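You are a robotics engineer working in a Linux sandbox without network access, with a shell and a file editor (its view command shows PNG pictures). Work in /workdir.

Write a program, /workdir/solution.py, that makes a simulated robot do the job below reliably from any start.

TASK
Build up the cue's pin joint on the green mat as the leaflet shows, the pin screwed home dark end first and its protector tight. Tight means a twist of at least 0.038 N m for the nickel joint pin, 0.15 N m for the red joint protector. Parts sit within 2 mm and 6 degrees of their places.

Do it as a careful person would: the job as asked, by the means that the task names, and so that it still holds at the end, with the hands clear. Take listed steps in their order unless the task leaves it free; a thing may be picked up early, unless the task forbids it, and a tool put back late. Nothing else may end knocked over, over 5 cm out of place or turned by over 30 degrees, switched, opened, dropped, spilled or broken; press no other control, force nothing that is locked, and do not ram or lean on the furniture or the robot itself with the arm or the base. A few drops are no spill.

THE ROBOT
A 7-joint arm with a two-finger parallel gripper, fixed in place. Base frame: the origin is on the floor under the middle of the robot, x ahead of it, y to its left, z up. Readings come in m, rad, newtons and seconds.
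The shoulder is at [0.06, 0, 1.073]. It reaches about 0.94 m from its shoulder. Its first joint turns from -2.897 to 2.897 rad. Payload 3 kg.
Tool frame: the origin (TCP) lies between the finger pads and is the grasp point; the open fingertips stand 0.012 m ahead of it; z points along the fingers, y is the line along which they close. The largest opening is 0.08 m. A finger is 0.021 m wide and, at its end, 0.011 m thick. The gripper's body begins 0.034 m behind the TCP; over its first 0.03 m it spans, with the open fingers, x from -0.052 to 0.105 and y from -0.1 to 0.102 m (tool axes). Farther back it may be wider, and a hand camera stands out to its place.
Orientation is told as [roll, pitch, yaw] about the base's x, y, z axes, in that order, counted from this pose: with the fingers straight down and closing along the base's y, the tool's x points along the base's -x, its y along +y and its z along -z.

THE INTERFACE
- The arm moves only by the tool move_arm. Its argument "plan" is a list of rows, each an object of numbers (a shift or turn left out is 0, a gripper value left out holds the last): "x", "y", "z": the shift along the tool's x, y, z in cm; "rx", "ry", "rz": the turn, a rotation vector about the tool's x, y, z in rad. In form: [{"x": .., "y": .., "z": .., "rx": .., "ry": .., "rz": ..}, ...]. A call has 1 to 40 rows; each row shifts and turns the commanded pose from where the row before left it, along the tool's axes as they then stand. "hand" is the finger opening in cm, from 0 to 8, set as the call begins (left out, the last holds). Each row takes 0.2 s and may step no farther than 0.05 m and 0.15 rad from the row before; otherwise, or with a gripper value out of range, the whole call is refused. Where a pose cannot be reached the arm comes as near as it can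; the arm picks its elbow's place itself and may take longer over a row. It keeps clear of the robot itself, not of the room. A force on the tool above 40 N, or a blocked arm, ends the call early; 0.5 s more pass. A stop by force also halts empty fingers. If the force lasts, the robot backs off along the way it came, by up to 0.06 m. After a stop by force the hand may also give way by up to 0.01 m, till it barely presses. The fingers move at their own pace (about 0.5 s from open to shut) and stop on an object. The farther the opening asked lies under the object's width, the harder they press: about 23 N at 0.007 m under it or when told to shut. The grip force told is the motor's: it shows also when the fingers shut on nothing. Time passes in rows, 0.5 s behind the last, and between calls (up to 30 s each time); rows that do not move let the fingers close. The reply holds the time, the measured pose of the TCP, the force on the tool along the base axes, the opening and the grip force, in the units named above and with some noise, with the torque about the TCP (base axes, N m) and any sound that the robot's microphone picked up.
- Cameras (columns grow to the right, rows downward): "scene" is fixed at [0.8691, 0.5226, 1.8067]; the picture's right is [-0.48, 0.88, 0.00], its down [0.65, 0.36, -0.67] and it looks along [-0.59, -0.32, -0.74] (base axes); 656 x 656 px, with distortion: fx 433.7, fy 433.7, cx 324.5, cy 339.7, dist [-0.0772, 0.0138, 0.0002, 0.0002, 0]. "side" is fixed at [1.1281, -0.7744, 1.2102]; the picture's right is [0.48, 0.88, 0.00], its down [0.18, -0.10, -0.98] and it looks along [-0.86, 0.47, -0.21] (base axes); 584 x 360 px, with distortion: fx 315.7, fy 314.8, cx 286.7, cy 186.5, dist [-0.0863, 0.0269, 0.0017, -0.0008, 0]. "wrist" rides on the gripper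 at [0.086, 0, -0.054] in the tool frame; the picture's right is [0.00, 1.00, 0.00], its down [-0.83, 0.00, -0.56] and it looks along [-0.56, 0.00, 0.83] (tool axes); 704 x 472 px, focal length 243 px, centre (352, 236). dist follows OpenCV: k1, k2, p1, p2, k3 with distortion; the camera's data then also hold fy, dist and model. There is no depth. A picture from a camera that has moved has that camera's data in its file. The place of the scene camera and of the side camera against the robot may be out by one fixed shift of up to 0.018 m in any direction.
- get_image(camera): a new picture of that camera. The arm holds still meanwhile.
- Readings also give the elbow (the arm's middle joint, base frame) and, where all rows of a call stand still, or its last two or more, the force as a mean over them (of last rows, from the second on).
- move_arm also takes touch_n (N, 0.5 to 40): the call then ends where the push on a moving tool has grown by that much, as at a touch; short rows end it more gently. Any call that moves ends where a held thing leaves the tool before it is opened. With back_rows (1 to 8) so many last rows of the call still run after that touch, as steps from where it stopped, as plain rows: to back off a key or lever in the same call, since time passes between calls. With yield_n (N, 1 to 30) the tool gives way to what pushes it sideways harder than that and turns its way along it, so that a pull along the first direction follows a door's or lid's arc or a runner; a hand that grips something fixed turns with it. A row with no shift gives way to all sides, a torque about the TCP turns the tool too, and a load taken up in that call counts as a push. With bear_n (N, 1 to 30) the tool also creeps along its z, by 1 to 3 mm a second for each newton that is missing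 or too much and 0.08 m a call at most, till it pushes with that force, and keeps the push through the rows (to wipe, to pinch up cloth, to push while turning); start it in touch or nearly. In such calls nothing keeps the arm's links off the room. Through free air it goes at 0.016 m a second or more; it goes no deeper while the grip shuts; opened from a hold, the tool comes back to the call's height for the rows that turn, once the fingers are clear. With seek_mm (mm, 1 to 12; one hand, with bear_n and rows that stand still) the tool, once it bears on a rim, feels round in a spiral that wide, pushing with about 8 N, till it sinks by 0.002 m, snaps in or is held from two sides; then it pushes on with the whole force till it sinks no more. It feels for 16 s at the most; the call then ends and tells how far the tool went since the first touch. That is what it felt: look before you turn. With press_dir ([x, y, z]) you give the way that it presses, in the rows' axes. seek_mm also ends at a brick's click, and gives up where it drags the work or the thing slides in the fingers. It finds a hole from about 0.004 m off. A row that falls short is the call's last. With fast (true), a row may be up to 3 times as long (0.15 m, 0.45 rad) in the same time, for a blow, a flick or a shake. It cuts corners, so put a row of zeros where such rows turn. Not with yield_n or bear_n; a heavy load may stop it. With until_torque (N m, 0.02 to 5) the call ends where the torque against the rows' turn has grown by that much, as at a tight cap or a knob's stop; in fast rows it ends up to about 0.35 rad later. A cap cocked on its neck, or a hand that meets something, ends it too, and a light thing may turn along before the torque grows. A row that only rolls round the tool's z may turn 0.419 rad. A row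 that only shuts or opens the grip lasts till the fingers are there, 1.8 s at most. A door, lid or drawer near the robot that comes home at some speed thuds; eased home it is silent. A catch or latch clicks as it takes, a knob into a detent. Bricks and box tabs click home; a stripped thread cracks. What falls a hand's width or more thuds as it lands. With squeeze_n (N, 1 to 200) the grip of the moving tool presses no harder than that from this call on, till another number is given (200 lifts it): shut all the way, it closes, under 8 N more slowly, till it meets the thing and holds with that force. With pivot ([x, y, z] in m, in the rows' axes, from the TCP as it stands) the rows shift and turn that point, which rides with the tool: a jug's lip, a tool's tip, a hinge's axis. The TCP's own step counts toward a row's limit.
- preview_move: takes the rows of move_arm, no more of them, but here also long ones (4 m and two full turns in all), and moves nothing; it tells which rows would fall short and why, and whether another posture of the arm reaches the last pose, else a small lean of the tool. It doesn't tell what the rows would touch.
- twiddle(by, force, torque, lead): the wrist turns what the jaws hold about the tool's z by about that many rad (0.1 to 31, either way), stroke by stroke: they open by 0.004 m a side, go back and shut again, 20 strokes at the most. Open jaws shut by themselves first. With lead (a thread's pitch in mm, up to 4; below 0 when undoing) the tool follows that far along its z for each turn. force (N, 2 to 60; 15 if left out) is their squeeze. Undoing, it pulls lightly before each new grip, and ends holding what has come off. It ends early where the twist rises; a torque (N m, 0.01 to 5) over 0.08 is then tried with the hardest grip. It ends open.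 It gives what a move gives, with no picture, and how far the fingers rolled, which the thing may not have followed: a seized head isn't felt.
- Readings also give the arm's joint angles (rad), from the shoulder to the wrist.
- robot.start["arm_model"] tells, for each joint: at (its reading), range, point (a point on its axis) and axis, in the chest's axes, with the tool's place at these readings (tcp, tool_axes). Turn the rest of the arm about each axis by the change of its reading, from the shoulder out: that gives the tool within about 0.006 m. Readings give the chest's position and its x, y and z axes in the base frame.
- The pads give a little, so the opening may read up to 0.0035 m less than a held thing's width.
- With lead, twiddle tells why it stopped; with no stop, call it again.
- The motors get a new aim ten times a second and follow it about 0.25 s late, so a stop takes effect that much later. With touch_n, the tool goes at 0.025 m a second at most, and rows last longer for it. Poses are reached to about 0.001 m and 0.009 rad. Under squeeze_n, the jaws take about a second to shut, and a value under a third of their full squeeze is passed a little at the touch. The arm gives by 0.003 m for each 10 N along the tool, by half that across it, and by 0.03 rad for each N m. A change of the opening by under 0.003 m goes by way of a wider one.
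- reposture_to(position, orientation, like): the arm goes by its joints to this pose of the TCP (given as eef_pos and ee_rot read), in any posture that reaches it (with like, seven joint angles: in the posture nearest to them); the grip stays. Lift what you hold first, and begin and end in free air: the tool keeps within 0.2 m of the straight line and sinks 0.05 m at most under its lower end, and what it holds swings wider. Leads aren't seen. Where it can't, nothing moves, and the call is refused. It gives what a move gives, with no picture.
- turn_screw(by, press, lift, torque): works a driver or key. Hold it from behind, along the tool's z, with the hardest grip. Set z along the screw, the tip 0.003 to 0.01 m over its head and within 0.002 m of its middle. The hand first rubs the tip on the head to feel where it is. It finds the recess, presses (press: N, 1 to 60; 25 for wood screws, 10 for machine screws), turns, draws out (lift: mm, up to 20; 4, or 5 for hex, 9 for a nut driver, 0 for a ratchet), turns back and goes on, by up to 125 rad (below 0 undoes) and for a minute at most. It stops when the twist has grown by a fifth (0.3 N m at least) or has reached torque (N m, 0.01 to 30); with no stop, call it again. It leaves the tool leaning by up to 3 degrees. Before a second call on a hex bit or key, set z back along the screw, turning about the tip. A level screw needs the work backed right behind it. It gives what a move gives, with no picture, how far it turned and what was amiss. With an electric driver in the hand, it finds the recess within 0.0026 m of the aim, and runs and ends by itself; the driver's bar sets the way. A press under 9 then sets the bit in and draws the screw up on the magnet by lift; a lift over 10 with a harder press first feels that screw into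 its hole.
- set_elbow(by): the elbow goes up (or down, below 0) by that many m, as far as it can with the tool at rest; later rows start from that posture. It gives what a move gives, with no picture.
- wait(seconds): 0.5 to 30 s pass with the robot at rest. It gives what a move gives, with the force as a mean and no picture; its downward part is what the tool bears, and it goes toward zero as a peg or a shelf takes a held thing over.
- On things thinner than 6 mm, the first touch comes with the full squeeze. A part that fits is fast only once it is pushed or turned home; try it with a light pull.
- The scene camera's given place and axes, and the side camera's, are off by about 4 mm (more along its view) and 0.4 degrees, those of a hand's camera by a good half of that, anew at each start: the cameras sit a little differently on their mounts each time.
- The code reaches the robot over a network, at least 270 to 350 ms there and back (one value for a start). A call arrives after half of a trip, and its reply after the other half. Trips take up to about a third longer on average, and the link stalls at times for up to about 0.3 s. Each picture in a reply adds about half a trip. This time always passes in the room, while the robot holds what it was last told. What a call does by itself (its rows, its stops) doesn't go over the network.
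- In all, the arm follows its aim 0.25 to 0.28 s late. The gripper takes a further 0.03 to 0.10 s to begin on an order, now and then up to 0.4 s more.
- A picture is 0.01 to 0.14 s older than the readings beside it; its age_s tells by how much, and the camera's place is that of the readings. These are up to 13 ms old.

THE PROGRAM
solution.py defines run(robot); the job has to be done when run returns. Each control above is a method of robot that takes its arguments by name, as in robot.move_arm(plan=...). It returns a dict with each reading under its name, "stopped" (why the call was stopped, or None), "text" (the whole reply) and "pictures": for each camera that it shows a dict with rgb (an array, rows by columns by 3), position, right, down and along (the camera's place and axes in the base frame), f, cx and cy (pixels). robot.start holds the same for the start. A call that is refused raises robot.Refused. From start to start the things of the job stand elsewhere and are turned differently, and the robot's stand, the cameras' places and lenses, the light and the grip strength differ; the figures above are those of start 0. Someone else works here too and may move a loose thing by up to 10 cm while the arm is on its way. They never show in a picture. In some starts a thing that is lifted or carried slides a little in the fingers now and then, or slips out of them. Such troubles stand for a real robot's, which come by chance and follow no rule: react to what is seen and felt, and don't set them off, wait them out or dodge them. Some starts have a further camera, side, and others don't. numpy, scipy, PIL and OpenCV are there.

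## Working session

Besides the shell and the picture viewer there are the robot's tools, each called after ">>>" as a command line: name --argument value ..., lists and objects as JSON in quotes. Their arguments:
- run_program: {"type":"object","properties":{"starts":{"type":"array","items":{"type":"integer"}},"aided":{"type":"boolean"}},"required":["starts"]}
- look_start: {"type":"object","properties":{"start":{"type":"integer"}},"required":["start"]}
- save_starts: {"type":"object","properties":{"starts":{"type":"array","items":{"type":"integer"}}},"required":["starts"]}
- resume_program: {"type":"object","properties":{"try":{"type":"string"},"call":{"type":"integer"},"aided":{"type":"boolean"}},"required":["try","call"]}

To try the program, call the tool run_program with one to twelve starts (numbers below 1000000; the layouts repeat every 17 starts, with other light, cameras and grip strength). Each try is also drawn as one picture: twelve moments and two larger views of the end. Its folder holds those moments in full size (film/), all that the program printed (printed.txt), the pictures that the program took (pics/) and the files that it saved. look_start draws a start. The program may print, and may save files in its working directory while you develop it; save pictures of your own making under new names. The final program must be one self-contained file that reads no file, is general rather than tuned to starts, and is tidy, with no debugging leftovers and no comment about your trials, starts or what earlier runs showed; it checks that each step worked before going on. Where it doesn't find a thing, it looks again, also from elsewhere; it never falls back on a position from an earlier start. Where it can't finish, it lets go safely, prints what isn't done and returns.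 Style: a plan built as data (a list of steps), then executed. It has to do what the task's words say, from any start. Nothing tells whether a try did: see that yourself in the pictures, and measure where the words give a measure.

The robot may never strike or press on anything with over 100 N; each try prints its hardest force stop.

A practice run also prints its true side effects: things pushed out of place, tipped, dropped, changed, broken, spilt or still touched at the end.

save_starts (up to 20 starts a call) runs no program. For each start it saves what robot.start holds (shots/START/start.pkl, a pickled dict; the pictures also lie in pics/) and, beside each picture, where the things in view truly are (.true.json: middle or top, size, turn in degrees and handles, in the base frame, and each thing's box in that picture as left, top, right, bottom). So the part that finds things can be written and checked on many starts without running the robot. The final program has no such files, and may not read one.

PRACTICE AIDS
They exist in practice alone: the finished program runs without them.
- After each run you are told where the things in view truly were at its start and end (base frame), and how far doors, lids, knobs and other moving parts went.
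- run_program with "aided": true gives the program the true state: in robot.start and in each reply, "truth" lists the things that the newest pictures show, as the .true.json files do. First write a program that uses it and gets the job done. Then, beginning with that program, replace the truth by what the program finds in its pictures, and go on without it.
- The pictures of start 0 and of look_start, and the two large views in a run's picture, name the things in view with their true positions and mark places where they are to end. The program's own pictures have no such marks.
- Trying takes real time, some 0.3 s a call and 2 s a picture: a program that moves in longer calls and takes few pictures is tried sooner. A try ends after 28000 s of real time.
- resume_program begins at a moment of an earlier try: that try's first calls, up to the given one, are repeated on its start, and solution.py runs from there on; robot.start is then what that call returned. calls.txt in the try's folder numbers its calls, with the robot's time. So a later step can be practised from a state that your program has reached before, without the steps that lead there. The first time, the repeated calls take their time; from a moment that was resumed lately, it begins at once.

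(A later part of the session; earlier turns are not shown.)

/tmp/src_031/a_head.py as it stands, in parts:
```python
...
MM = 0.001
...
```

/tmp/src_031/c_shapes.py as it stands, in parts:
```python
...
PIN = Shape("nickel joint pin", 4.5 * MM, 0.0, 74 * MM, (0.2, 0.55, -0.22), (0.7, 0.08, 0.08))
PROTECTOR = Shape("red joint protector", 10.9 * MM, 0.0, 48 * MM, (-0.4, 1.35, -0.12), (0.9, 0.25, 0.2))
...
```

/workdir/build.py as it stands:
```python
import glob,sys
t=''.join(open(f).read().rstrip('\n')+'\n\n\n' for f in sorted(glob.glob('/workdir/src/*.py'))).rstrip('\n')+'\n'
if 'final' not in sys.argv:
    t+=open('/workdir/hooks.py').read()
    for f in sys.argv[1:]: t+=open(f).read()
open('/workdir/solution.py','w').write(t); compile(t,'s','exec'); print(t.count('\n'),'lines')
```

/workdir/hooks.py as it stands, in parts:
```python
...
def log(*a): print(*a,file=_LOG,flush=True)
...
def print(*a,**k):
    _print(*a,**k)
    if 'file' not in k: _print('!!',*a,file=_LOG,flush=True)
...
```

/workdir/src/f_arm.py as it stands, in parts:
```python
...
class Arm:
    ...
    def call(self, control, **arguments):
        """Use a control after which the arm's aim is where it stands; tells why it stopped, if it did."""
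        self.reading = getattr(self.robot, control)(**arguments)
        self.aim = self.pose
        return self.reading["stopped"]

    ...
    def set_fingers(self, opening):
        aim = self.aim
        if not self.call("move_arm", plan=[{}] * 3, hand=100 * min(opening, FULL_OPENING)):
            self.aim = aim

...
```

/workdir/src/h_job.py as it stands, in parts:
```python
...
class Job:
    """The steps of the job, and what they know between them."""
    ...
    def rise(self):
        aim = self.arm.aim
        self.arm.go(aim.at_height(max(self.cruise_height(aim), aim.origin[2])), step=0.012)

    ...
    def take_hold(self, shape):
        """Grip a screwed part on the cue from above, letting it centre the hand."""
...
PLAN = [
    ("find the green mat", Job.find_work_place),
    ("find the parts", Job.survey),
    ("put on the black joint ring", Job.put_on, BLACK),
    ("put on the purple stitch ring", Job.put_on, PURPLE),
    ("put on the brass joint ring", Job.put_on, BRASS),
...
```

>>> run_program --starts '[94,95,96,97,98,99,100,101]' --aided false

```text
start 94: the program ran to its end; ended at 842 s after 265 calls; force stops 0; side effects: none; picture: runs/033_start94/film.png
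truly, at the start (base frame, m): black joint ring middle [0.136, 0.51, 0.742], turned -132.0 degrees; purple stitch ring middle [0.232, 0.664, 0.743], turned 151.0 degrees; brass joint ring middle [0.146, 0.665, 0.742], turned 147.0 degrees; cream joint collar middle [0.45, 0.667, 0.748], turned -84.0 degrees; nickel joint pin middle [0.39, 0.585, 0.788], turned -4.0 degrees; red joint protector middle [0.258, 0.508, 0.764], turned -90.0 degrees; white mailer right front ear middle [-0.138, 0.567, 0.741], turned to -0.0 degrees (shut 90.0, open 0.0); blue chalk box middle [0.04, 0.628, 0.751], turned 8.0 degrees; white mailer right inner wall middle [-0.062, 0.65, 0.741], turned to 0.0 degrees (shut 90.0, open 0.0); white mailer front wall middle [-0.245, 0.566, 0.741], turned to 0.0 degrees (shut 90.0, open 0.0); white mailer right wall top middle [-0.095, 0.65, 0.741], turned to 0.0 degrees (shut 90.0, open 0.0); white mailer right outer wall middle [-0.128, 0.65, 0.741], turned to -0.0 degrees (shut 90.0, open 0.0); white mailer middle [-0.245, 0.65, 0.741], turned 0.0 degrees; green tip tin middle [0.04, 0.723, 0.748], turned -6.0 degrees
truly, at the end (base frame, m): purple stitch ring middle [0.29, 0.753, 0.799], turned 151.0 degrees; brass joint ring middle [0.29, 0.753, 0.804], turned 138.0 degrees; cream joint collar middle [0.29, 0.753, 0.814], turned -69.0 degrees; red joint protector middle [0.29, 0.753, 0.847], turned -73.0 degrees; joint parts board middle [0.31, 0.591, 0.755], turned -4.0 degrees; screw-in bumper middle [0.61, 0.733, 0.875], turned 0.0 degrees; pin joint leaflet middle [0.226, 0.932, 0.873], turned 18.0 degrees; cream butt cap middle [0.61, 0.733, 0.872], turned 0.0 degrees; blue chalk box middle [0.04, 0.628, 0.751], turned 8.0 degrees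; cracked sleeve middle [0.61, 0.733, 0.818], turned 0.0 degrees; green tip tin middle [0.04, 0.723, 0.748], turned -6.0 degrees; white mailer right inner wall middle [-0.062, 0.65, 0.741], turned to 0.0 degrees (shut 90.0, open 0.0)
truly, parts that move: white mailer right front ear turns from 90 (shut) to 0 (open) degrees: -0 at the start, -0 to -0 on the way, -0 at the end; white mailer right inner wall turns from 90 (shut) to 0 (open) degrees: 0 at the start, 0 to 0 on the way, 0 at the end; white mailer front wall turns from 90 (shut) to 0 (open) degrees: 0 at the start, 0 to 0 on the way, 0 at the end; white mailer right wall top turns from 90 (shut) to 0 (open) degrees: 0 at the start, 0 to 0 on the way, 0 at the end; white mailer right outer wall turns from 90 (shut) to 0 (open) degrees: -0 at the start, -0 to -0 on the way, -0 at the end; white mailer right back ear turns from 90 (shut) to 0 (open) degrees: 0 at the start, 0 to 0 on the way, 0 at the end; white mailer right lid wing turns from 90 (shut) to 0 (open) degrees: 0 at the start, 0 to 0 on the way, 0 at the end; white mailer back wall turns from 90 (shut) to 0 (open) degrees: -0 at the start, -0 to -0 on the way, -0 at the end
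x: SLID 15
x: SLID 14
The pin joint is built.

start 95: the program ran to its end; ended at 954 s after 312 calls; force stops 0; side effects: none; picture: runs/033_start95/film.png
truly, at the start (base frame, m): black joint ring middle [0.399, 0.508, 0.742], turned 83.0 degrees; purple stitch ring middle [0.246, 0.399, 0.743], turned -17.0 degrees; brass joint ring middle [0.535, 0.514, 0.742], turned -35.0 degrees; cream joint collar middle [0.438, 0.519, 0.748], turned 102.0 degrees; nickel joint pin middle [0.471, 0.453, 0.788], turned 0.0 degrees; red joint protector middle [0.383, 0.382, 0.764], turned -133.0 degrees; joint parts board middle [0.39, 0.453, 0.755], turned 0.0 degrees; blue chalk box middle [0.14, 0.478, 0.751], turned 8.0 degrees; green tip tin middle [0.14, 0.573, 0.748], turned -6.0 degrees; pin joint leaflet middle [0.342, 0.814, 0.873], turned 2.0 degrees; white mailer right inner wall middle [0.038, 0.5, 0.741], turned to 0.0 degrees (shut 90.0, open 0.0)
truly, at the end (base frame, m): purple stitch ring middle [0.39, 0.603, 0.799], turned -26.0 degrees; brass joint ring middle [0.39, 0.603, 0.804], turned 151.0 degrees; cream joint collar middle [0.39, 0.603, 0.814], turned 88.0 degrees; red joint protector middle [0.39, 0.603, 0.847], turned -128.0 degrees; joint parts board middle [0.39, 0.453, 0.755], turned 0.0 degrees; screw-in bumper middle [0.71, 0.583, 0.875], turned 0.0 degrees; cream butt cap middle [0.71, 0.583, 0.872], turned 0.0 degrees; blue chalk box middle [0.14, 0.478, 0.751], turned 8.0 degrees; green tip tin middle [0.14, 0.573, 0.748], turned -6.0 degrees; cracked sleeve middle [0.71, 0.583, 0.818], turned 0.0 degrees; pin joint leaflet middle [0.342, 0.814, 0.873], turned 2.0 degrees; white mailer right inner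 wall middle [0.038, 0.5, 0.741], turned to 0.0 degrees (shut 90.0, open 0.0)
truly, parts that move: white mailer right inner wall turns from 90 (shut) to 0 (open) degrees: 0 at the start, 0 to 0 on the way, 0 at the end; white mailer right outer wall turns from 90 (shut) to 0 (open) degrees: -0 at the start, -0 to -0 on the way, -0 at the end; white mailer right front ear turns from 90 (shut) to 0 (open) degrees: -0 at the start, -0 to -0 on the way, -0 at the end; white mailer right back ear turns from 90 (shut) to 0 (open) degrees: 0 at the start, 0 to 0 on the way, 0 at the end; white mailer right wall top turns from 90 (shut) to 0 (open) degrees: 0 at the start, 0 to 0 on the way, 0 at the end; white mailer right lid wing turns from 90 (shut) to 0 (open) degrees: 0 at the start, 0 to 0 on the way, 0 at the end; white mailer front wall turns from 90 (shut) to 0 (open) degrees: 0 at the start, 0 to 0 on the way, 0 at the end
put on the brass joint ring: the brass joint ring is no longer where it was
x: SLID 18
x: SLID 9
The pin joint is built.

start 96: the program ran to its end; ended at 888 s after 306 calls; force stops 0; side effects: none; picture: runs/033_start96/film.png
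truly, at the start (base frame, m): brass joint ring middle [0.218, 0.548, 0.742], turned -174.0 degrees; cream joint collar middle [0.274, 0.682, 0.748], turned 35.0 degrees; nickel joint pin middle [0.321, 0.603, 0.788], turned 0.0 degrees; red joint protector middle [0.328, 0.724, 0.764], turned 166.0 degrees
truly, at the end (base frame, m): black joint ring middle [0.24, 0.753, 0.794], turned 177.0 degrees; purple stitch ring middle [0.24, 0.753, 0.799], turned 87.0 degrees; brass joint ring middle [0.24, 0.753, 0.804], turned -175.0 degrees; cream joint collar middle [0.24, 0.753, 0.814], turned 44.0 degrees; red joint protector middle [0.24, 0.753, 0.847], turned 132.0 degrees; joint parts board middle [0.24, 0.603, 0.755], turned 0.0 degrees; pin joint leaflet middle [0.192, 0.928, 0.873], turned -5.0 degrees; blue chalk box middle [-0.01, 0.628, 0.751], turned 8.0 degrees; cracked sleeve middle [0.56, 0.733, 0.818], turned 0.0 degrees; green tip tin middle [-0.01, 0.723, 0.748], turned -6.0 degrees; white mailer right inner wall middle [-0.112, 0.65, 0.741], turned to 0.0 degrees (shut 90.0, open 0.0)
truly, parts that move: white mailer right inner wall turns from 90 (shut) to 0 (open) degrees: 0 at the start, 0 to 0 on the way, 0 at the end; white mailer right wall top turns from 90 (shut) to 0 (open) degrees: 0 at the start, 0 to 0 on the way, 0 at the end; white mailer right outer wall turns from 90 (shut) to 0 (open) degrees: -0 at the start, -0 to -0 on the way, -0 at the end; white mailer right front ear turns from 90 (shut) to 0 (open) degrees: -0 at the start, -0 to -0 on the way, -0 at the end; white mailer right back ear turns from 90 (shut) to 0 (open) degrees: 0 at the start, 0 to 0 on the way, 0 at the end; white mailer right lid wing turns from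 90 (shut) to 0 (open) degrees: 0 at the start, 0 to 0 on the way, 0 at the end; white mailer front wall turns from 90 (shut) to 0 (open) degrees: 0 at the start, 0 to 0 on the way, 0 at the end
x: SLID 12
x: SLID 7
The pin joint is built.

start 97: the program ran to its end; ended at 822 s after 257 calls; force stops 0; side effects: none; picture: runs/033_start97/film.png
truly, at the start (base frame, m): black joint ring middle [0.468, 0.431, 0.742], turned 111.0 degrees; purple stitch ring middle [0.212, 0.429, 0.743], turned 2.0 degrees; brass joint ring middle [0.42, 0.572, 0.742], turned 102.0 degrees; cream joint collar middle [0.34, 0.48, 0.758], turned 105.0 degrees; nickel joint pin middle [0.464, 0.508, 0.788], turned -1.0 degrees; red joint protector middle [0.519, 0.624, 0.764], turned -21.0 degrees; blue chalk box middle [0.14, 0.528, 0.751], turned 8.0 degrees; white mailer right inner wall middle [0.038, 0.55, 0.741], turned to 0.0 degrees (shut 90.0, open 0.0); green tip tin middle [0.14, 0.623, 0.748], turned -6.0 degrees; white mailer right wall top middle [0.005, 0.55, 0.741], turned to 0.0 degrees (shut 90.0, open 0.0); white mailer right front ear middle [-0.038, 0.467, 0.741], turned to -0.0 degrees (shut 90.0, open 0.0); white mailer right outer wall middle [-0.028, 0.55, 0.741], turned to -0.0 degrees (shut 90.0, open 0.0); joint parts board middle [0.383, 0.509, 0.755], turned -1.0 degrees; white mailer right back ear middle [-0.038, 0.633, 0.741], turned to 0.0 degrees (shut 90.0, open 0.0); white mailer front wall middle [-0.145, 0.466, 0.741], turned to 0.0 degrees (shut 90.0, open 0.0)
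truly, at the end (base frame, m): black joint ring middle [0.39, 0.653, 0.794], turned 120.0 degrees; purple stitch ring middle [0.39, 0.653, 0.799], turned 17.0 degrees; brass joint ring middle [0.39, 0.653, 0.804], turned 88.0 degrees; cream joint collar middle [0.39, 0.653, 0.814], turned 97.0 degrees; red joint protector middle [0.39, 0.653, 0.847], turned -10.0 degrees; joint parts board middle [0.385, 0.508, 0.755], turned -1.0 degrees; screw-in bumper middle [0.71, 0.633, 0.875], turned 0.0 degrees; cream butt cap middle [0.71, 0.633, 0.872], turned 0.0 degrees; blue chalk box middle [0.14, 0.528, 0.751], turned 8.0 degrees; green tip tin middle [0.14, 0.623, 0.748], turned -6.0 degrees; cracked sleeve middle [0.71, 0.633, 0.818], turned 0.0 degrees; pin joint leaflet middle [0.321, 0.889, 0.873], turned -18.0 degrees; white mailer right inner wall middle [0.038, 0.55, 0.741], turned to 0.0 degrees (shut 90.0, open 0.0)
truly, parts that move: white mailer right inner wall turns from 90 (shut) to 0 (open) degrees: 0 at the start, 0 to 0 on the way, 0 at the end; white mailer right wall top turns from 90 (shut) to 0 (open) degrees: 0 at the start, 0 to 0 on the way, 0 at the end; white mailer right front ear turns from 90 (shut) to 0 (open) degrees: -0 at the start, -0 to -0 on the way, -0 at the end; white mailer right outer wall turns from 90 (shut) to 0 (open) degrees: -0 at the start, -0 to -0 on the way, -0 at the end; white mailer right back ear turns from 90 (shut) to 0 (open) degrees: 0 at the start, 0 to 0 on the way, 0 at the end; white mailer front wall turns from 90 (shut) to 0 (open) degrees: 0 at the start, 0 to 0 on the way, 0 at the end; white mailer right lid wing turns from 90 (shut) to 0 (open) degrees: 0 at the start, 0 to 0 on the way, 0 at the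 end; white mailer back wall turns from 90 (shut) to 0 (open) degrees: -0 at the start, -0 to -0 on the way, -0 at the end
x: SLID 8
x: SLID 16
The pin joint is built.

start 98: the program ran to its end; ended at 854 s after 271 calls; force stops 0; side effects: none; picture: runs/033_start98/film.png
truly, at the start (base frame, m): black joint ring middle [0.376, 0.378, 0.742], turned 96.0 degrees; purple stitch ring middle [0.11, 0.414, 0.743], turned 123.0 degrees; brass joint ring middle [0.19, 0.465, 0.752], turned 72.0 degrees; cream joint collar middle [0.426, 0.377, 0.748], turned 132.0 degrees; nickel joint pin middle [0.371, 0.453, 0.788], turned 0.0 degrees; red joint protector middle [0.283, 0.521, 0.764], turned -42.0 degrees; joint parts board middle [0.29, 0.453, 0.755], turned 0.0 degrees; screw-in bumper middle [0.61, 0.583, 0.875], turned 0.0 degrees; cream butt cap middle [0.61, 0.583, 0.872], turned 0.0 degrees; red trim ring middle [0.61, 0.583, 0.858], turned 0.0 degrees; black stitch ring middle [0.61, 0.583, 0.853], turned 0.0 degrees; cracked sleeve middle [0.61, 0.583, 0.818], turned 0.0 degrees
truly, at the end (base frame, m): black joint ring middle [0.29, 0.603, 0.794], turned 60.0 degrees; purple stitch ring middle [0.29, 0.603, 0.799], turned -175.0 degrees; brass joint ring middle [0.29, 0.603, 0.804], turned 13.0 degrees; cream joint collar middle [0.29, 0.603, 0.814], turned 139.0 degrees; nickel joint pin middle [0.29, 0.603, 0.822], turned 15.0 degrees; red joint protector middle [0.29, 0.603, 0.847], turned -28.0 degrees; joint parts board middle [0.29, 0.453, 0.755], turned 0.0 degrees; screw-in bumper middle [0.61, 0.583, 0.875], turned 0.0 degrees; cream butt cap middle [0.61, 0.583, 0.872], turned 0.0 degrees; red trim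 ring middle [0.61, 0.583, 0.858], turned 0.0 degrees; black stitch ring middle [0.61, 0.583, 0.853], turned 0.0 degrees; blue chalk box middle [0.04, 0.478, 0.751], turned 8.0 degrees; cracked sleeve middle [0.61, 0.583, 0.818], turned 0.0 degrees; green tip tin middle [0.04, 0.573, 0.748], turned -6.0 degrees; pin joint leaflet middle [0.217, 0.858, 0.873], turned 16.0 degrees; white mailer right inner wall middle [-0.062, 0.5, 0.741], turned to 0.0 degrees (shut 90.0, open 0.0)
truly, parts that move: white mailer right inner wall turns from 90 (shut) to 0 (open) degrees: 0 at the start, 0 to 0 on the way, 0 at the end; white mailer right wall top turns from 90 (shut) to 0 (open) degrees: 0 at the start, 0 to 0 on the way, 0 at the end; white mailer right outer wall turns from 90 (shut) to 0 (open) degrees: -0 at the start, -0 to -0 on the way, -0 at the end; white mailer right front ear turns from 90 (shut) to 0 (open) degrees: -0 at the start, -0 to -0 on the way, -0 at the end; white mailer right back ear turns from 90 (shut) to 0 (open) degrees: 0 at the start, 0 to 0 on the way, 0 at the end; white mailer right lid wing turns from 90 (shut) to 0 (open) degrees: 0 at the start, 0 to 0 on the way, 0 at the end; white mailer front wall turns from 90 (shut) to 0 (open) degrees: 0 at the start, 0 to 0 on the way, 0 at the end
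x: SLID 8
x: SLID 14
The pin joint is built.

start 99: the program ran to its end; ended at 966 s after 338 calls; force stops 0; side effects: none; picture: runs/033_start99/film.png
truly, at the start (base frame, m): black joint ring middle [0.038, 0.437, 0.742], turned -81.0 degrees; purple stitch ring middle [0.32, 0.419, 0.743], turned 85.0 degrees; brass joint ring middle [0.241, 0.467, 0.749], turned -141.0 degrees; cream joint collar middle [0.022, 0.417, 0.748], turned -68.0 degrees; nickel joint pin middle [0.271, 0.503, 0.788], turned 0.0 degrees; red joint protector middle [0.359, 0.581, 0.764], turned 168.0 degrees; joint parts board middle [0.19, 0.503, 0.755], turned 0.0 degrees; blue chalk box middle [-0.06, 0.528, 0.751], turned 8.0 degrees; green tip tin middle [-0.06, 0.623, 0.748], turned -6.0 degrees; white mailer right inner wall middle [-0.162, 0.55, 0.741], turned to 0.0 degrees (shut 90.0, open 0.0); pin joint leaflet middle [0.135, 0.904, 0.873], turned 5.0 degrees; white mailer right outer wall middle [-0.228, 0.55, 0.741], turned to -0.0 degrees (shut 90.0, open 0.0); white mailer right front ear middle [-0.238, 0.467, 0.741], turned to -0.0 degrees (shut 90.0, open 0.0); white mailer right back ear middle [-0.238, 0.633, 0.741], turned to 0.0 degrees (shut 90.0, open 0.0)
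truly, at the end (base frame, m): black joint ring middle [0.19, 0.653, 0.794], turned -44.0 degrees; purple stitch ring middle [0.19, 0.653, 0.799], turned 101.0 degrees; brass joint ring middle [0.19, 0.653, 0.804], turned -133.0 degrees; cream joint collar middle [0.19, 0.653, 0.814], turned -105.0 degrees; red joint protector middle [0.19, 0.653, 0.847], turned 176.0 degrees; joint parts board middle [0.191, 0.503, 0.755], turned 0.0 degrees; blue chalk box middle [-0.06, 0.528, 0.751], turned 8.0 degrees; cracked sleeve middle [0.51, 0.633, 0.818], turned 0.0 degrees; green tip tin middle [-0.06, 0.623, 0.748], turned -6.0 degrees; pin joint leaflet middle [0.135, 0.904, 0.873], turned 5.0 degrees; white mailer right inner wall middle [-0.162, 0.55, 0.741], turned to 0.0 degrees (shut 90.0, open 0.0)
truly, parts that move: white mailer right inner wall turns from 90 (shut) to 0 (open) degrees: 0 at the start, 0 to 0 on the way, 0 at the end; white mailer right outer wall turns from 90 (shut) to 0 (open) degrees: -0 at the start, -0 to -0 on the way, -0 at the end; white mailer right front ear turns from 90 (shut) to 0 (open) degrees: -0 at the start, -0 to -0 on the way, -0 at the end; white mailer right back ear turns from 90 (shut) to 0 (open) degrees: 0 at the start, 0 to 0 on the way, 0 at the end; white mailer right wall top turns from 90 (shut) to 0 (open) degrees: 0 at the start, 0 to 0 on the way, 0 at the end; white mailer right lid wing turns from 90 (shut) to 0 (open) degrees: 0 at the start, 0 to 0 on the way, 0 at the end; white mailer front wall turns from 90 (shut) to 0 (open) degrees: 0 at the start, 0 to 0 on the way, 0 at the end; white mailer back wall turns from 90 (shut) to 0 (open) degrees: -0 at the start, -0 to -0 on the way, -0 at the end
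x: SLID 17
x: SLID 12
The pin joint is built.

start 100: the program ran to its end; ended at 907 s after 303 calls; force stops 0; side effects: none; picture: runs/033_start100/film.png
truly, at the start (base frame, m): black joint ring middle [0.334, 0.483, 0.742], turned -36.0 degrees; purple stitch ring middle [0.3, 0.598, 0.748], turned 111.0 degrees; brass joint ring middle [0.158, 0.577, 0.742], turned -157.0 degrees; cream joint collar middle [0.229, 0.604, 0.752], turned -41.0 degrees; nickel joint pin middle [0.413, 0.554, 0.788], turned -2.0 degrees; red joint protector middle [0.229, 0.727, 0.764], turned 84.0 degrees; blue chalk box middle [0.09, 0.578, 0.751], turned 8.0 degrees; white mailer right front ear middle [-0.088, 0.517, 0.741], turned to -0.0 degrees (shut 90.0, open 0.0); white mailer right inner wall middle [-0.012, 0.6, 0.741], turned to 0.0 degrees (shut 90.0, open 0.0); white mailer right wall top middle [-0.045, 0.6, 0.741], turned to 0.0 degrees (shut 90.0, open 0.0); joint parts board middle [0.332, 0.557, 0.755], turned -2.0 degrees
truly, at the end (base frame, m): purple stitch ring middle [0.34, 0.703, 0.799], turned 105.0 degrees; brass joint ring middle [0.34, 0.703, 0.804], turned 111.0 degrees; cream joint collar middle [0.34, 0.703, 0.814], turned -43.0 degrees; red joint protector middle [0.34, 0.703, 0.847], turned 78.0 degrees; joint parts board middle [0.333, 0.557, 0.755], turned -2.0 degrees; screw-in bumper middle [0.66, 0.683, 0.875], turned 0.0 degrees; cream butt cap middle [0.66, 0.683, 0.872], turned 0.0 degrees; blue chalk box middle [0.09, 0.578, 0.751], turned 8.0 degrees; cracked sleeve middle [0.66, 0.683, 0.818], turned 0.0 degrees; green tip tin middle [0.09, 0.673, 0.748], turned -6.0 degrees; pin joint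 leaflet middle [0.288, 0.975, 0.873], turned 5.0 degrees; white mailer right inner wall middle [-0.012, 0.6, 0.741], turned to 0.0 degrees (shut 90.0, open 0.0)
truly, parts that move: white mailer right front ear turns from 90 (shut) to 0 (open) degrees: -0 at the start, -0 to -0 on the way, -0 at the end; white mailer right inner wall turns from 90 (shut) to 0 (open) degrees: 0 at the start, 0 to 0 on the way, 0 at the end; white mailer right wall top turns from 90 (shut) to 0 (open) degrees: 0 at the start, 0 to 0 on the way, 0 at the end; white mailer right outer wall turns from 90 (shut) to 0 (open) degrees: -0 at the start, -0 to -0 on the way, -0 at the end; white mailer right back ear turns from 90 (shut) to 0 (open) degrees: 0 at the start, 0 to 0 on the way, 0 at the end; white mailer right lid wing turns from 90 (shut) to 0 (open) degrees: 0 at the start, 0 to 0 on the way, 0 at the end; white mailer front wall turns from 90 (shut) to 0 (open) degrees: 0 at the start, 0 to 0 on the way, 0 at the end; white mailer back wall turns from 90 (shut) to 0 (open) degrees: -0 at the start, -0 to -0 on the way, -0 at the end
x: SLID 11
put on the protector: the red joint protector is no longer where it was
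The pin joint is built.

start 101: the program ran to its end; ended at 841 s after 275 calls; force stops 0; side effects: none; picture: runs/033_start101/film.png
truly, at the start (base frame, m): black joint ring middle [0.732, -0.019, 0.742], turned 119.0 degrees; purple stitch ring middle [0.62, 0.296, 0.743], turned -95.0 degrees; brass joint ring middle [0.517, 0.155, 0.742], turned -60.0 degrees; cream joint collar middle [0.808, 0.086, 0.748], turned -28.0 degrees; nickel joint pin middle [0.638, 0.095, 0.788], turned -45.0 degrees; red joint protector middle [0.644, 0.35, 0.764], turned 100.0 degrees; joint parts board middle [0.581, 0.152, 0.755], turned -45.0 degrees; blue chalk box middle [0.472, 0.345, 0.751], turned -37.0 degrees; green tip tin middle [0.539, 0.412, 0.748], turned -51.0 degrees; white mailer right inner wall middle [0.416, 0.433, 0.741], turned to 0.0 degrees (shut 90.0, open 0.0); white mailer right wall top middle [0.393, 0.456, 0.741], turned to 0.0 degrees (shut 90.0, open 0.0); white mailer right front ear middle [0.303, 0.428, 0.741], turned to -0.0 degrees (shut 90.0, open 0.0); white mailer right outer wall middle [0.369, 0.479, 0.741], turned to -0.0 degrees (shut 90.0, open 0.0)
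truly, at the end (base frame, m): black joint ring middle [0.737, 0.257, 0.794], turned -165.0 degrees; purple stitch ring middle [0.738, 0.257, 0.799], turned -93.0 degrees; brass joint ring middle [0.738, 0.257, 0.804], turned -60.0 degrees; cream joint collar middle [0.738, 0.257, 0.814], turned 2.0 degrees; red joint protector middle [0.737, 0.257, 0.847], turned 99.0 degrees; joint parts board middle [0.581, 0.153, 0.755], turned -44.0 degrees; screw-in bumper middle [0.95, 0.016, 0.875], turned -45.0 degrees; cream butt cap middle [0.95, 0.016, 0.872], turned -45.0 degrees; blue chalk box middle [0.472, 0.345, 0.751], turned -37.0 degrees; pin joint leaflet middle [0.823, 0.445, 0.873], turned -48.0 degrees; green tip tin middle [0.539, 0.412, 0.748], turned -51.0 degrees; cracked sleeve middle [0.95, 0.016, 0.818], turned -45.0 degrees; white mailer right inner wall middle [0.416, 0.433, 0.741], turned to 0.0 degrees (shut 90.0, open 0.0)
truly, parts that move: white mailer right inner wall turns from 90 (shut) to 0 (open) degrees: 0 at the start, 0 to 0 on the way, 0 at the end; white mailer right wall top turns from 90 (shut) to 0 (open) degrees: 0 at the start, 0 to 0 on the way, 0 at the end; white mailer right front ear turns from 90 (shut) to 0 (open) degrees: -0 at the start, -0 to -0 on the way, -0 at the end; white mailer right outer wall turns from 90 (shut) to 0 (open) degrees: -0 at the start, -0 to -0 on the way, -0 at the end; white mailer right back ear turns from 90 (shut) to 0 (open) degrees: 0 at the start, 0 to 0 on the way, 0 at the end; white mailer right lid wing turns from 90 (shut) to 0 (open) degrees: 0 at the start, 0 to 0 on the way, 0 at the end; white mailer back wall turns from 90 (shut) to 0 (open) degrees: -0 at the start, -0 to -0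 on the way, -0 at the end; white mailer front wall turns from 90 (shut) to 0 (open) degrees: 0 at the start, 0 to 0 on the way, 0 at the end
x: SLID 6
x: SLID 15
The pin joint is built.
```

```bash
cd /workdir; python summ.py 033 | grep -v "^  \(black\|purpl\|brass\|cream\) sc0... \(dn[-0-9.]* \)\(m([-0-9. ]*) \)\{0,2\}s2:[-0-9.]* AT0...$" | cut -c1-330; grep -h "twiddle\|until_torque" runs/033_start9[45]/log.txt | cut -c1-330
```

```text
033_start94:
  pin sc0.56 !!SLID 15 s2:-0.9 C0.49/9.3 scr C0.50/-1.4 tig C0.49/-1.7
  prote sc0.75 !!SLID 14 s2:3.4 s2:3.4 s4:3.4 s8:3.4 C0.73/8.2 scr C0.74/-1.6 tig C0.78/-2.0 DONE real 816 cpu 44 mb 229
033_start95:
  black sc0.81 room0.2 dn-0.6 s2:-0.5 AT0.43
  brass sc0.74 !!the brass joint ring is no longer where it was
  brass AF0.06 sc0.79 room0.7 dn-0.4 s2:-0.5 AT0.26
  cream sc0.85 dn-0.1 m(-2.2 -0.1) m(0.6 0.3) m(-1.3 0.2) m(-1.6 -0.4) m(3.3 -0.2) s2:0.1 AT0.37
  pin sc0.54 !!SLID 18 m(2.2 0.2) s2:0.8 C0.49/7.7 scr C0.50/0.9 tig C0.49/0.6
  prote sc0.76 !!SLID 9 m(5.5 0.2) s2:-0.7 C0.74/7.8 scr C0.77/-2.7 tig C0.76/-2.8 DONE real 898 cpu 67 mb 231
033_start96:
  brass sc0.84 dn-0.4 m(-0.8 0.6) m(-0.7 -0.2) m(0.1 0.4) s2:0.8 AT0.20
  cream sc0.78 dn0.9 m(-0.6 0.7) m(-1.1 0.1) m(0.3 0.4) s2:1.0 AT0.34
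  pin sc0.52 !!SLID 12 m(9.8 -0.1) m(3.3 0.5) m(0.5 -0.4) m(-1.0 -0.9) m(0.8 0.2) s2:0.1 C0.42/8.7 scr C0.44/-2.3 tig C0.41/-2.9
  prote sc0.76 !!SLID 7 m(9.3 -0.9) s2:-0.4 C0.73/7.6 scr C0.69/-2.0 tig C0.70/-2.6 DONE real 864 cpu 48 mb 230
033_start97:
  pin sc0.55 !!SLID 8 m(7.5 -0.0) m(-2.9 0.3) m(2.1 -0.0) s2:1.2 C0.46/4.4 scr C0.48/-0.4 tig C0.48/-0.3
  prote sc0.78 !!SLID 16 s2:-0.1 C0.76/7.7 scr C0.77/-2.7 tig C0.78/-2.9 DONE real 785 cpu 45 mb 230
033_start98:
  pin sc0.59 !!SLID 8 m(6.3 1.0) m(-2.0 -0.2) m(2.2 -0.1) s2:-0.6 C0.54/9.7 scr C0.54/-0.2 tig C0.54/0.4
  prote sc0.77 !!SLID 14 m(7.8 0.3) s2:-0.1 C0.80/8.0 scr C0.79/-1.8 tig C0.80/-1.8 DONE real 813 cpu 45 mb 231
033_start99:
  black sc0.69 dn0.5 m(-1.4 0.0) m(2.2 -0.3) m(-1.4 -0.1) m(-0.5 0.3) m(2.2 0.2) m(-0.9 -0.3) s2:1.5 AT0.33
  brass sc0.49 tilt25/ SLIDE [-28.3 -28.3   0. ] lean 29 room 5.0 sc0.76 dn0.3 s2:-0.5 AT0.18
  pin sc0.46 !!SLID 17 m(3.6 -0.4) s2:0.6 C0.45/10.5 scr C0.47/-0.9 tig C0.47/0.4
  prote sc0.74 !!SLID 12 m(7.7 0.2) m(-0.6 0.1) s2:0.0 C0.72/7.3 scr C0.72/-2.4 tig C0.73/-3.2 DONE real 925 cpu 62 mb 230
033_start100:
  purpl sc0.57 tilt39/ lean-22 dn-0.7 m(4.1 1.1) m(-5.8 -0.6) m(5.2 0.4) s8:-0.3 AT0.32
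  cream sc0.69 tilt27/ lean-27 dn0.2 m(1.0 0.7) s2:7.2 s2:8.4 s4:5.2 s8:3.6 AT0.35
  pin sc0.48 !!SLID 11 m(2.4 0.4) s2:0.4 C0.44/9.3 scr C0.45/-1.5 tig C0.44/-1.8
  prote sc0.74 !!the red joint protector is no longer where it was
  prote C0.18/-2.4 sc0.75 lean9 s2:-1.0 C0.71/7.5 scr C0.72/-2.8 tig C0.70/-1.8 DONE real 864 cpu 47 mb 230
033_start101:
  black sc0.63 dn-1.1 m(-1.8 0.2) m(-1.3 0.3) m(-0.6 0.5) s2:0.9 AT0.34
  pin sc0.50 !!SLID 6 m(3.9 0.6) s2:0.3 C0.45/8.5 scr C0.45/-0.5 tig C0.45/-2.0
  prote sc0.75 !!SLID 15 s2:1.1 C0.67/8.3 scr C0.69/-1.7 tig C0.69/-2.3 DONE real 816 cpu 42 mb 230
    #187 twiddle by=15 force=15 torque=0.06 lead=2.54 t499 p 291.0 752.7 852.1 r 0.00 0.01 -0.40 F -0.1 0.1 0.0 M 0.02 w 15.6 g 0 fingers rolled: 14.992 | strokes: 6
    #188 twiddle by=15 force=15 torque=0.06 lead=2.54 t552 p 290.7 753.4 847.5 r 0.00 -0.01 2.07 F -0.1 -0.3 -0.1 M 0.02 w 15.5 g 0 fingers rolled: 10.105 | strokes: 6 | stopped: the twist at the wrist rose to the torque asked for
    #199 mv40 until_torque=0.06 t579 p 289.6 753.3 847.7 r -0.00 -0.00 1.93 F 0.6 0.0 -0.1 M -0.06 w 8.2 g 28 stopped in row 8: the torque grew by the amount asked
    #246 twiddle by=15 force=15 torque=0.2 lead=2.54 t744 p 290.3 752.8 851.1 r 0.00 0.01 -0.39 F -0.2 -0.1 -0.2 M -0.02 w 34.2 g 0 fingers rolled: 14.992 | strokes: 6
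    #247 twiddle by=15 force=15 torque=0.2 lead=2.54 t799 p 290.8 752.9 847.0 r -0.00 -0.01 2.62 F -0.0 -0.1 0.2 M 0.03 w 33.1 g 0 fingers rolled: 10.455 | strokes: 6 | stopped: the twist at the wrist rose to the torque asked for
    #258 mv40 until_torque=0.2 t826 p 290.5 750.6 847.9 r 0.00 0.00 2.02 F -0.2 -0.1 0.1 M -0.03 w 21.3 g 29 stopped in row 4: the torque grew by the amount asked
    #237 twiddle by=15 force=15 torque=0.06 lead=2.54 t624 p 390.6 603.9 851.4 r 0.00 -0.01 -0.60 F 0.0 -0.2 -0.1 M 0.00 w 16.0 g 0 fingers rolled: 14.992 | strokes: 6
    #238 twiddle by=15 force=15 torque=0.06 lead=2.54 t675 p 390.0 603.7 847.5 r -0.00 0.00 1.85 F -0.2 -0.1 0.1 M -0.02 w 15.4 g 0 fingers rolled: 10.001 | strokes: 6 | stopped: the twist at the wrist rose to the torque asked for
    #249 mv40 until_torque=0.06 t700 p 391.7 602.5 851.0 r -0.00 0.00 1.84 F 0.2 0.5 -0.2 M -0.02 w 8.0 g 39 stopped in row 3: the torque grew by the amount asked
    #293 twiddle by=15 force=15 torque=0.2 lead=2.54 t851 p 389.4 603.0 852.2 r -0.00 0.01 -0.58 F 0.2 0.4 -0.2 M 0.05 w 34.2 g 0 fingers rolled: 14.992 | strokes: 6
    #294 twiddle by=15 force=15 torque=0.2 lead=2.54 t912 p 389.9 602.8 847.5 r 0.00 0.00 1.67 F 0.2 0.1 -0.0 M 0.00 w 34.1 g 0 fingers rolled: 10.001 | strokes: 7 | stopped: the twist at the wrist rose to the torque asked for
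    #305 mv40 until_torque=0.2 t938 p 390.0 604.1 847.7 r -0.00 0.00 1.76 F -0.7 0.0 -0.7 M -0.03 w 21.0 g 39 stopped in row 6: the torque grew by the amount asked
```

```bash
cd /workdir; grep -h "until_torque" runs/03[13]_start*/log.txt | awk '{for(i=1;i<=NF;i++){if($i=="M")m=$(i+1); if($i=="row")r=$(i+1)}; print $3,"M",m,"row",r}' | sort | xargs -n 40; grep -h "twiddle" runs/03[13]_start*/log.txt | grep stopped | sed 's/.*torque=\([0-9.]*\).*rolled: \([0-9.]*\).*stopped: \(.\{20\}\).*/\1 \2/' | sort | xargs
```

```text
until_torque=0.06 M -0.02 row 3: until_torque=0.06 M -0.03 row 3: until_torque=0.06 M -0.03 row 3: until_torque=0.06 M -0.03 row 3: until_torque=0.06 M -0.04 row 3: until_torque=0.06 M -0.05 row 2: until_torque=0.06 M -0.05 row 3: until_torque=0.06 M -0.05 row 3:
until_torque=0.06 M -0.05 row 3: until_torque=0.06 M -0.06 row 2: until_torque=0.06 M -0.06 row 2: until_torque=0.06 M -0.06 row 3: until_torque=0.06 M -0.06 row 8: until_torque=0.06 M 0.00 row 2: until_torque=0.06 M 0.00 row 3: until_torque=0.06 M 0.01 row 3:
until_torque=0.06 M 0.10 row 4: until_torque=0.2 M -0.01 row 5: until_torque=0.2 M -0.01 row 6: until_torque=0.2 M -0.03 row 4: until_torque=0.2 M -0.03 row 5: until_torque=0.2 M -0.03 row 6: until_torque=0.2 M -0.03 row 6: until_torque=0.2 M -0.04 row 5:
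until_torque=0.2 M -0.04 row 5: until_torque=0.2 M -0.04 row 5: until_torque=0.2 M -0.04 row 5: until_torque=0.2 M -0.04 row 6: until_torque=0.2 M -0.07 row 5: until_torque=0.2 M -0.10 row 7: until_torque=0.2 M 0.00 row 6: until_torque=0.2 M 0.00 row 6:
until_torque=0.2 M 0.01 row 3: until_torque=0.2 M 0.02 row 5:
0.06 10.001 0.06 10.018 0.06 10.036 0.06 10.036 0.06 10.088 0.06 10.105 0.06 10.263 0.06 10.35 0.06 11.17 0.06 9.111 0.06 9.285 0.06 9.669 0.06 9.669 0.06 9.826 0.06 9.826 0.06 9.844 0.06 9.844 0.2 10.001 0.2 10.018 0.2 10.071 0.2 10.14 0.2 10.14 0.2 10.14 0.2 10.245 0.2 10.297 0.2 10.315 0.2 10.332 0.2 10.402 0.2 10.455 0.2 10.455 0.2 10.542 0.2 11.222 0.2 8.971 0.2 9.948
```

```bash
cd /workdir && grep -B3 -A3 "until_torque=0.06.* M 0.10" runs/03[13]_start*/log.txt | cut -c1-260; grep -h "    #" runs/03[13]_start*/log.txt | grep " g 0 $" | grep -v "touch_n\|bear_n" | awk '{for(i=1;i<=NF;i++) if($i=="M") print $(i+1)}' | python -c "
import sys,numpy as np
a=np.array([float(x) for x in sys.stdin]); print(len(a),a.std(),np.sort(a)[[0,1,2,5,-6,-3,-2,-1]])"; for r in runs/03[13]_start*; do grep -h "    #" $r/log.txt | grep " g 0 $" | grep -v "touch_n\|bear_n" | awk '{for(i=1;i<=NF;i++) if($i=="M") {s+=$(i+1)^2;n++}} END {printf "%.3f ", sqrt(s/n)}'; done
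```

```text
runs/031_start85/log.txt-    #207 mv4 t582 p 290.5 605.9 899.1 r 0.00 -0.00 1.99 F -0.6 0.2 0.0 M 0.03 w 25.2 g 0 
runs/031_start85/log.txt-    #208 mv14 touch_n=3 t586 p 289.7 602.8 848.5 r 0.00 -0.00 1.99 F -1.1 1.0 -0.4 M 0.01 w 25.2 g 0 
runs/031_start85/log.txt-    #209 mv10 hand=0 yield_n=1.5 t589 p 289.9 603.7 847.5 r 0.00 -0.00 1.99 F 0.9 0.2 0.1 M 0.00 w 8.2 g 43 
runs/031_start85/log.txt:    #210 mv40 until_torque=0.06 t591 p 289.9 603.7 847.5 r 0.00 -0.01 1.93 F -0.1 -0.6 0.3 M 0.10 w 8.2 g 44 stopped in row 4: the torque grew by the amount asked
runs/031_start85/log.txt-    #211 mv3 hand=2.5 t593 p 289.9 603.7 847.5 r 0.00 -0.01 1.93 F -0.1 -0.1 -0.1 M -0.02 w 25.0 g 0 
runs/031_start85/log.txt-    #212 mv6 t595 p 288.9 603.4 901.9 r 0.00 -0.01 1.93 F -0.2 0.0 0.2 M 0.00 w 25.0 g 0 
runs/031_start85/log.txt-    #213 mv16 t599 p 278.0 583.3 900.0 r -0.01 -0.00 1.01 F 0.1 -0.2 0.6 M -0.01 w 25.0 g 0 
1660 0.020743296902401686 [-0.08 -0.08 -0.07 -0.06  0.05  0.05  0.06  0.07]
0.021 0.023 0.021 0.021 0.020 0.020 0.022 0.020 0.020 0.020 0.022 0.021 0.023 0.021 0.018 0.020 0.021 
```

```bash
cd /workdir && cat > tq.py <<'EOF'


# dev only: torque against true angle after the program's own tightening
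def _angle(j,sh):
    r=j.arm.robot.get_image(camera='wrist'); t=[t for t in r['truth'] if t['name']==sh.name]
    return {k:v for k,v in t[0].items() if 'turn' in k} if t else None
def _curve(j,sh,way,n):
    j.take_hold(sh); rb=j.arm.robot.r; out=[]
    for k in range(n):
        M=np.mean([rb.wait(seconds=0.5)['torque'][2] for _ in range(10)])
        a=_angle(j,sh) if k%2==0 else None
        out.append('%.3f%s'%(M,'(%s)'%list(a.values())[0] if a else ''))
        j.arm.call('move_arm',plan=[{'rz':way*0.012},{},{}])
    log('CURVE',sh.name,way,*out); j.arm.set_fingers(2*sh.radius+16*MM); j.rise()
def _ang(j,sh): log('ANGLE',sh.name,_angle(j,sh))
PLAN[2:]=[('put in the pin,',Job.put_on,PIN)]+[s for sh in (PIN,PROTECTOR) for s in [('put on the protector',Job.put_on,PROTECTOR)]*(sh is PROTECTOR)+[('screw',Job.screw_home,sh),('a',_ang,sh),('tighten',Job.tighten,sh),('a',_ang,sh),
   ('c',_curve,sh,-1,20),('screw',Job.screw_home,sh),('a',_ang,sh),('tighten',Job.tighten,sh),('a',_ang,sh),('c',_curve,sh,1,16)]]
EOF
python build.py tq.py
```

```text
1808 lines
```

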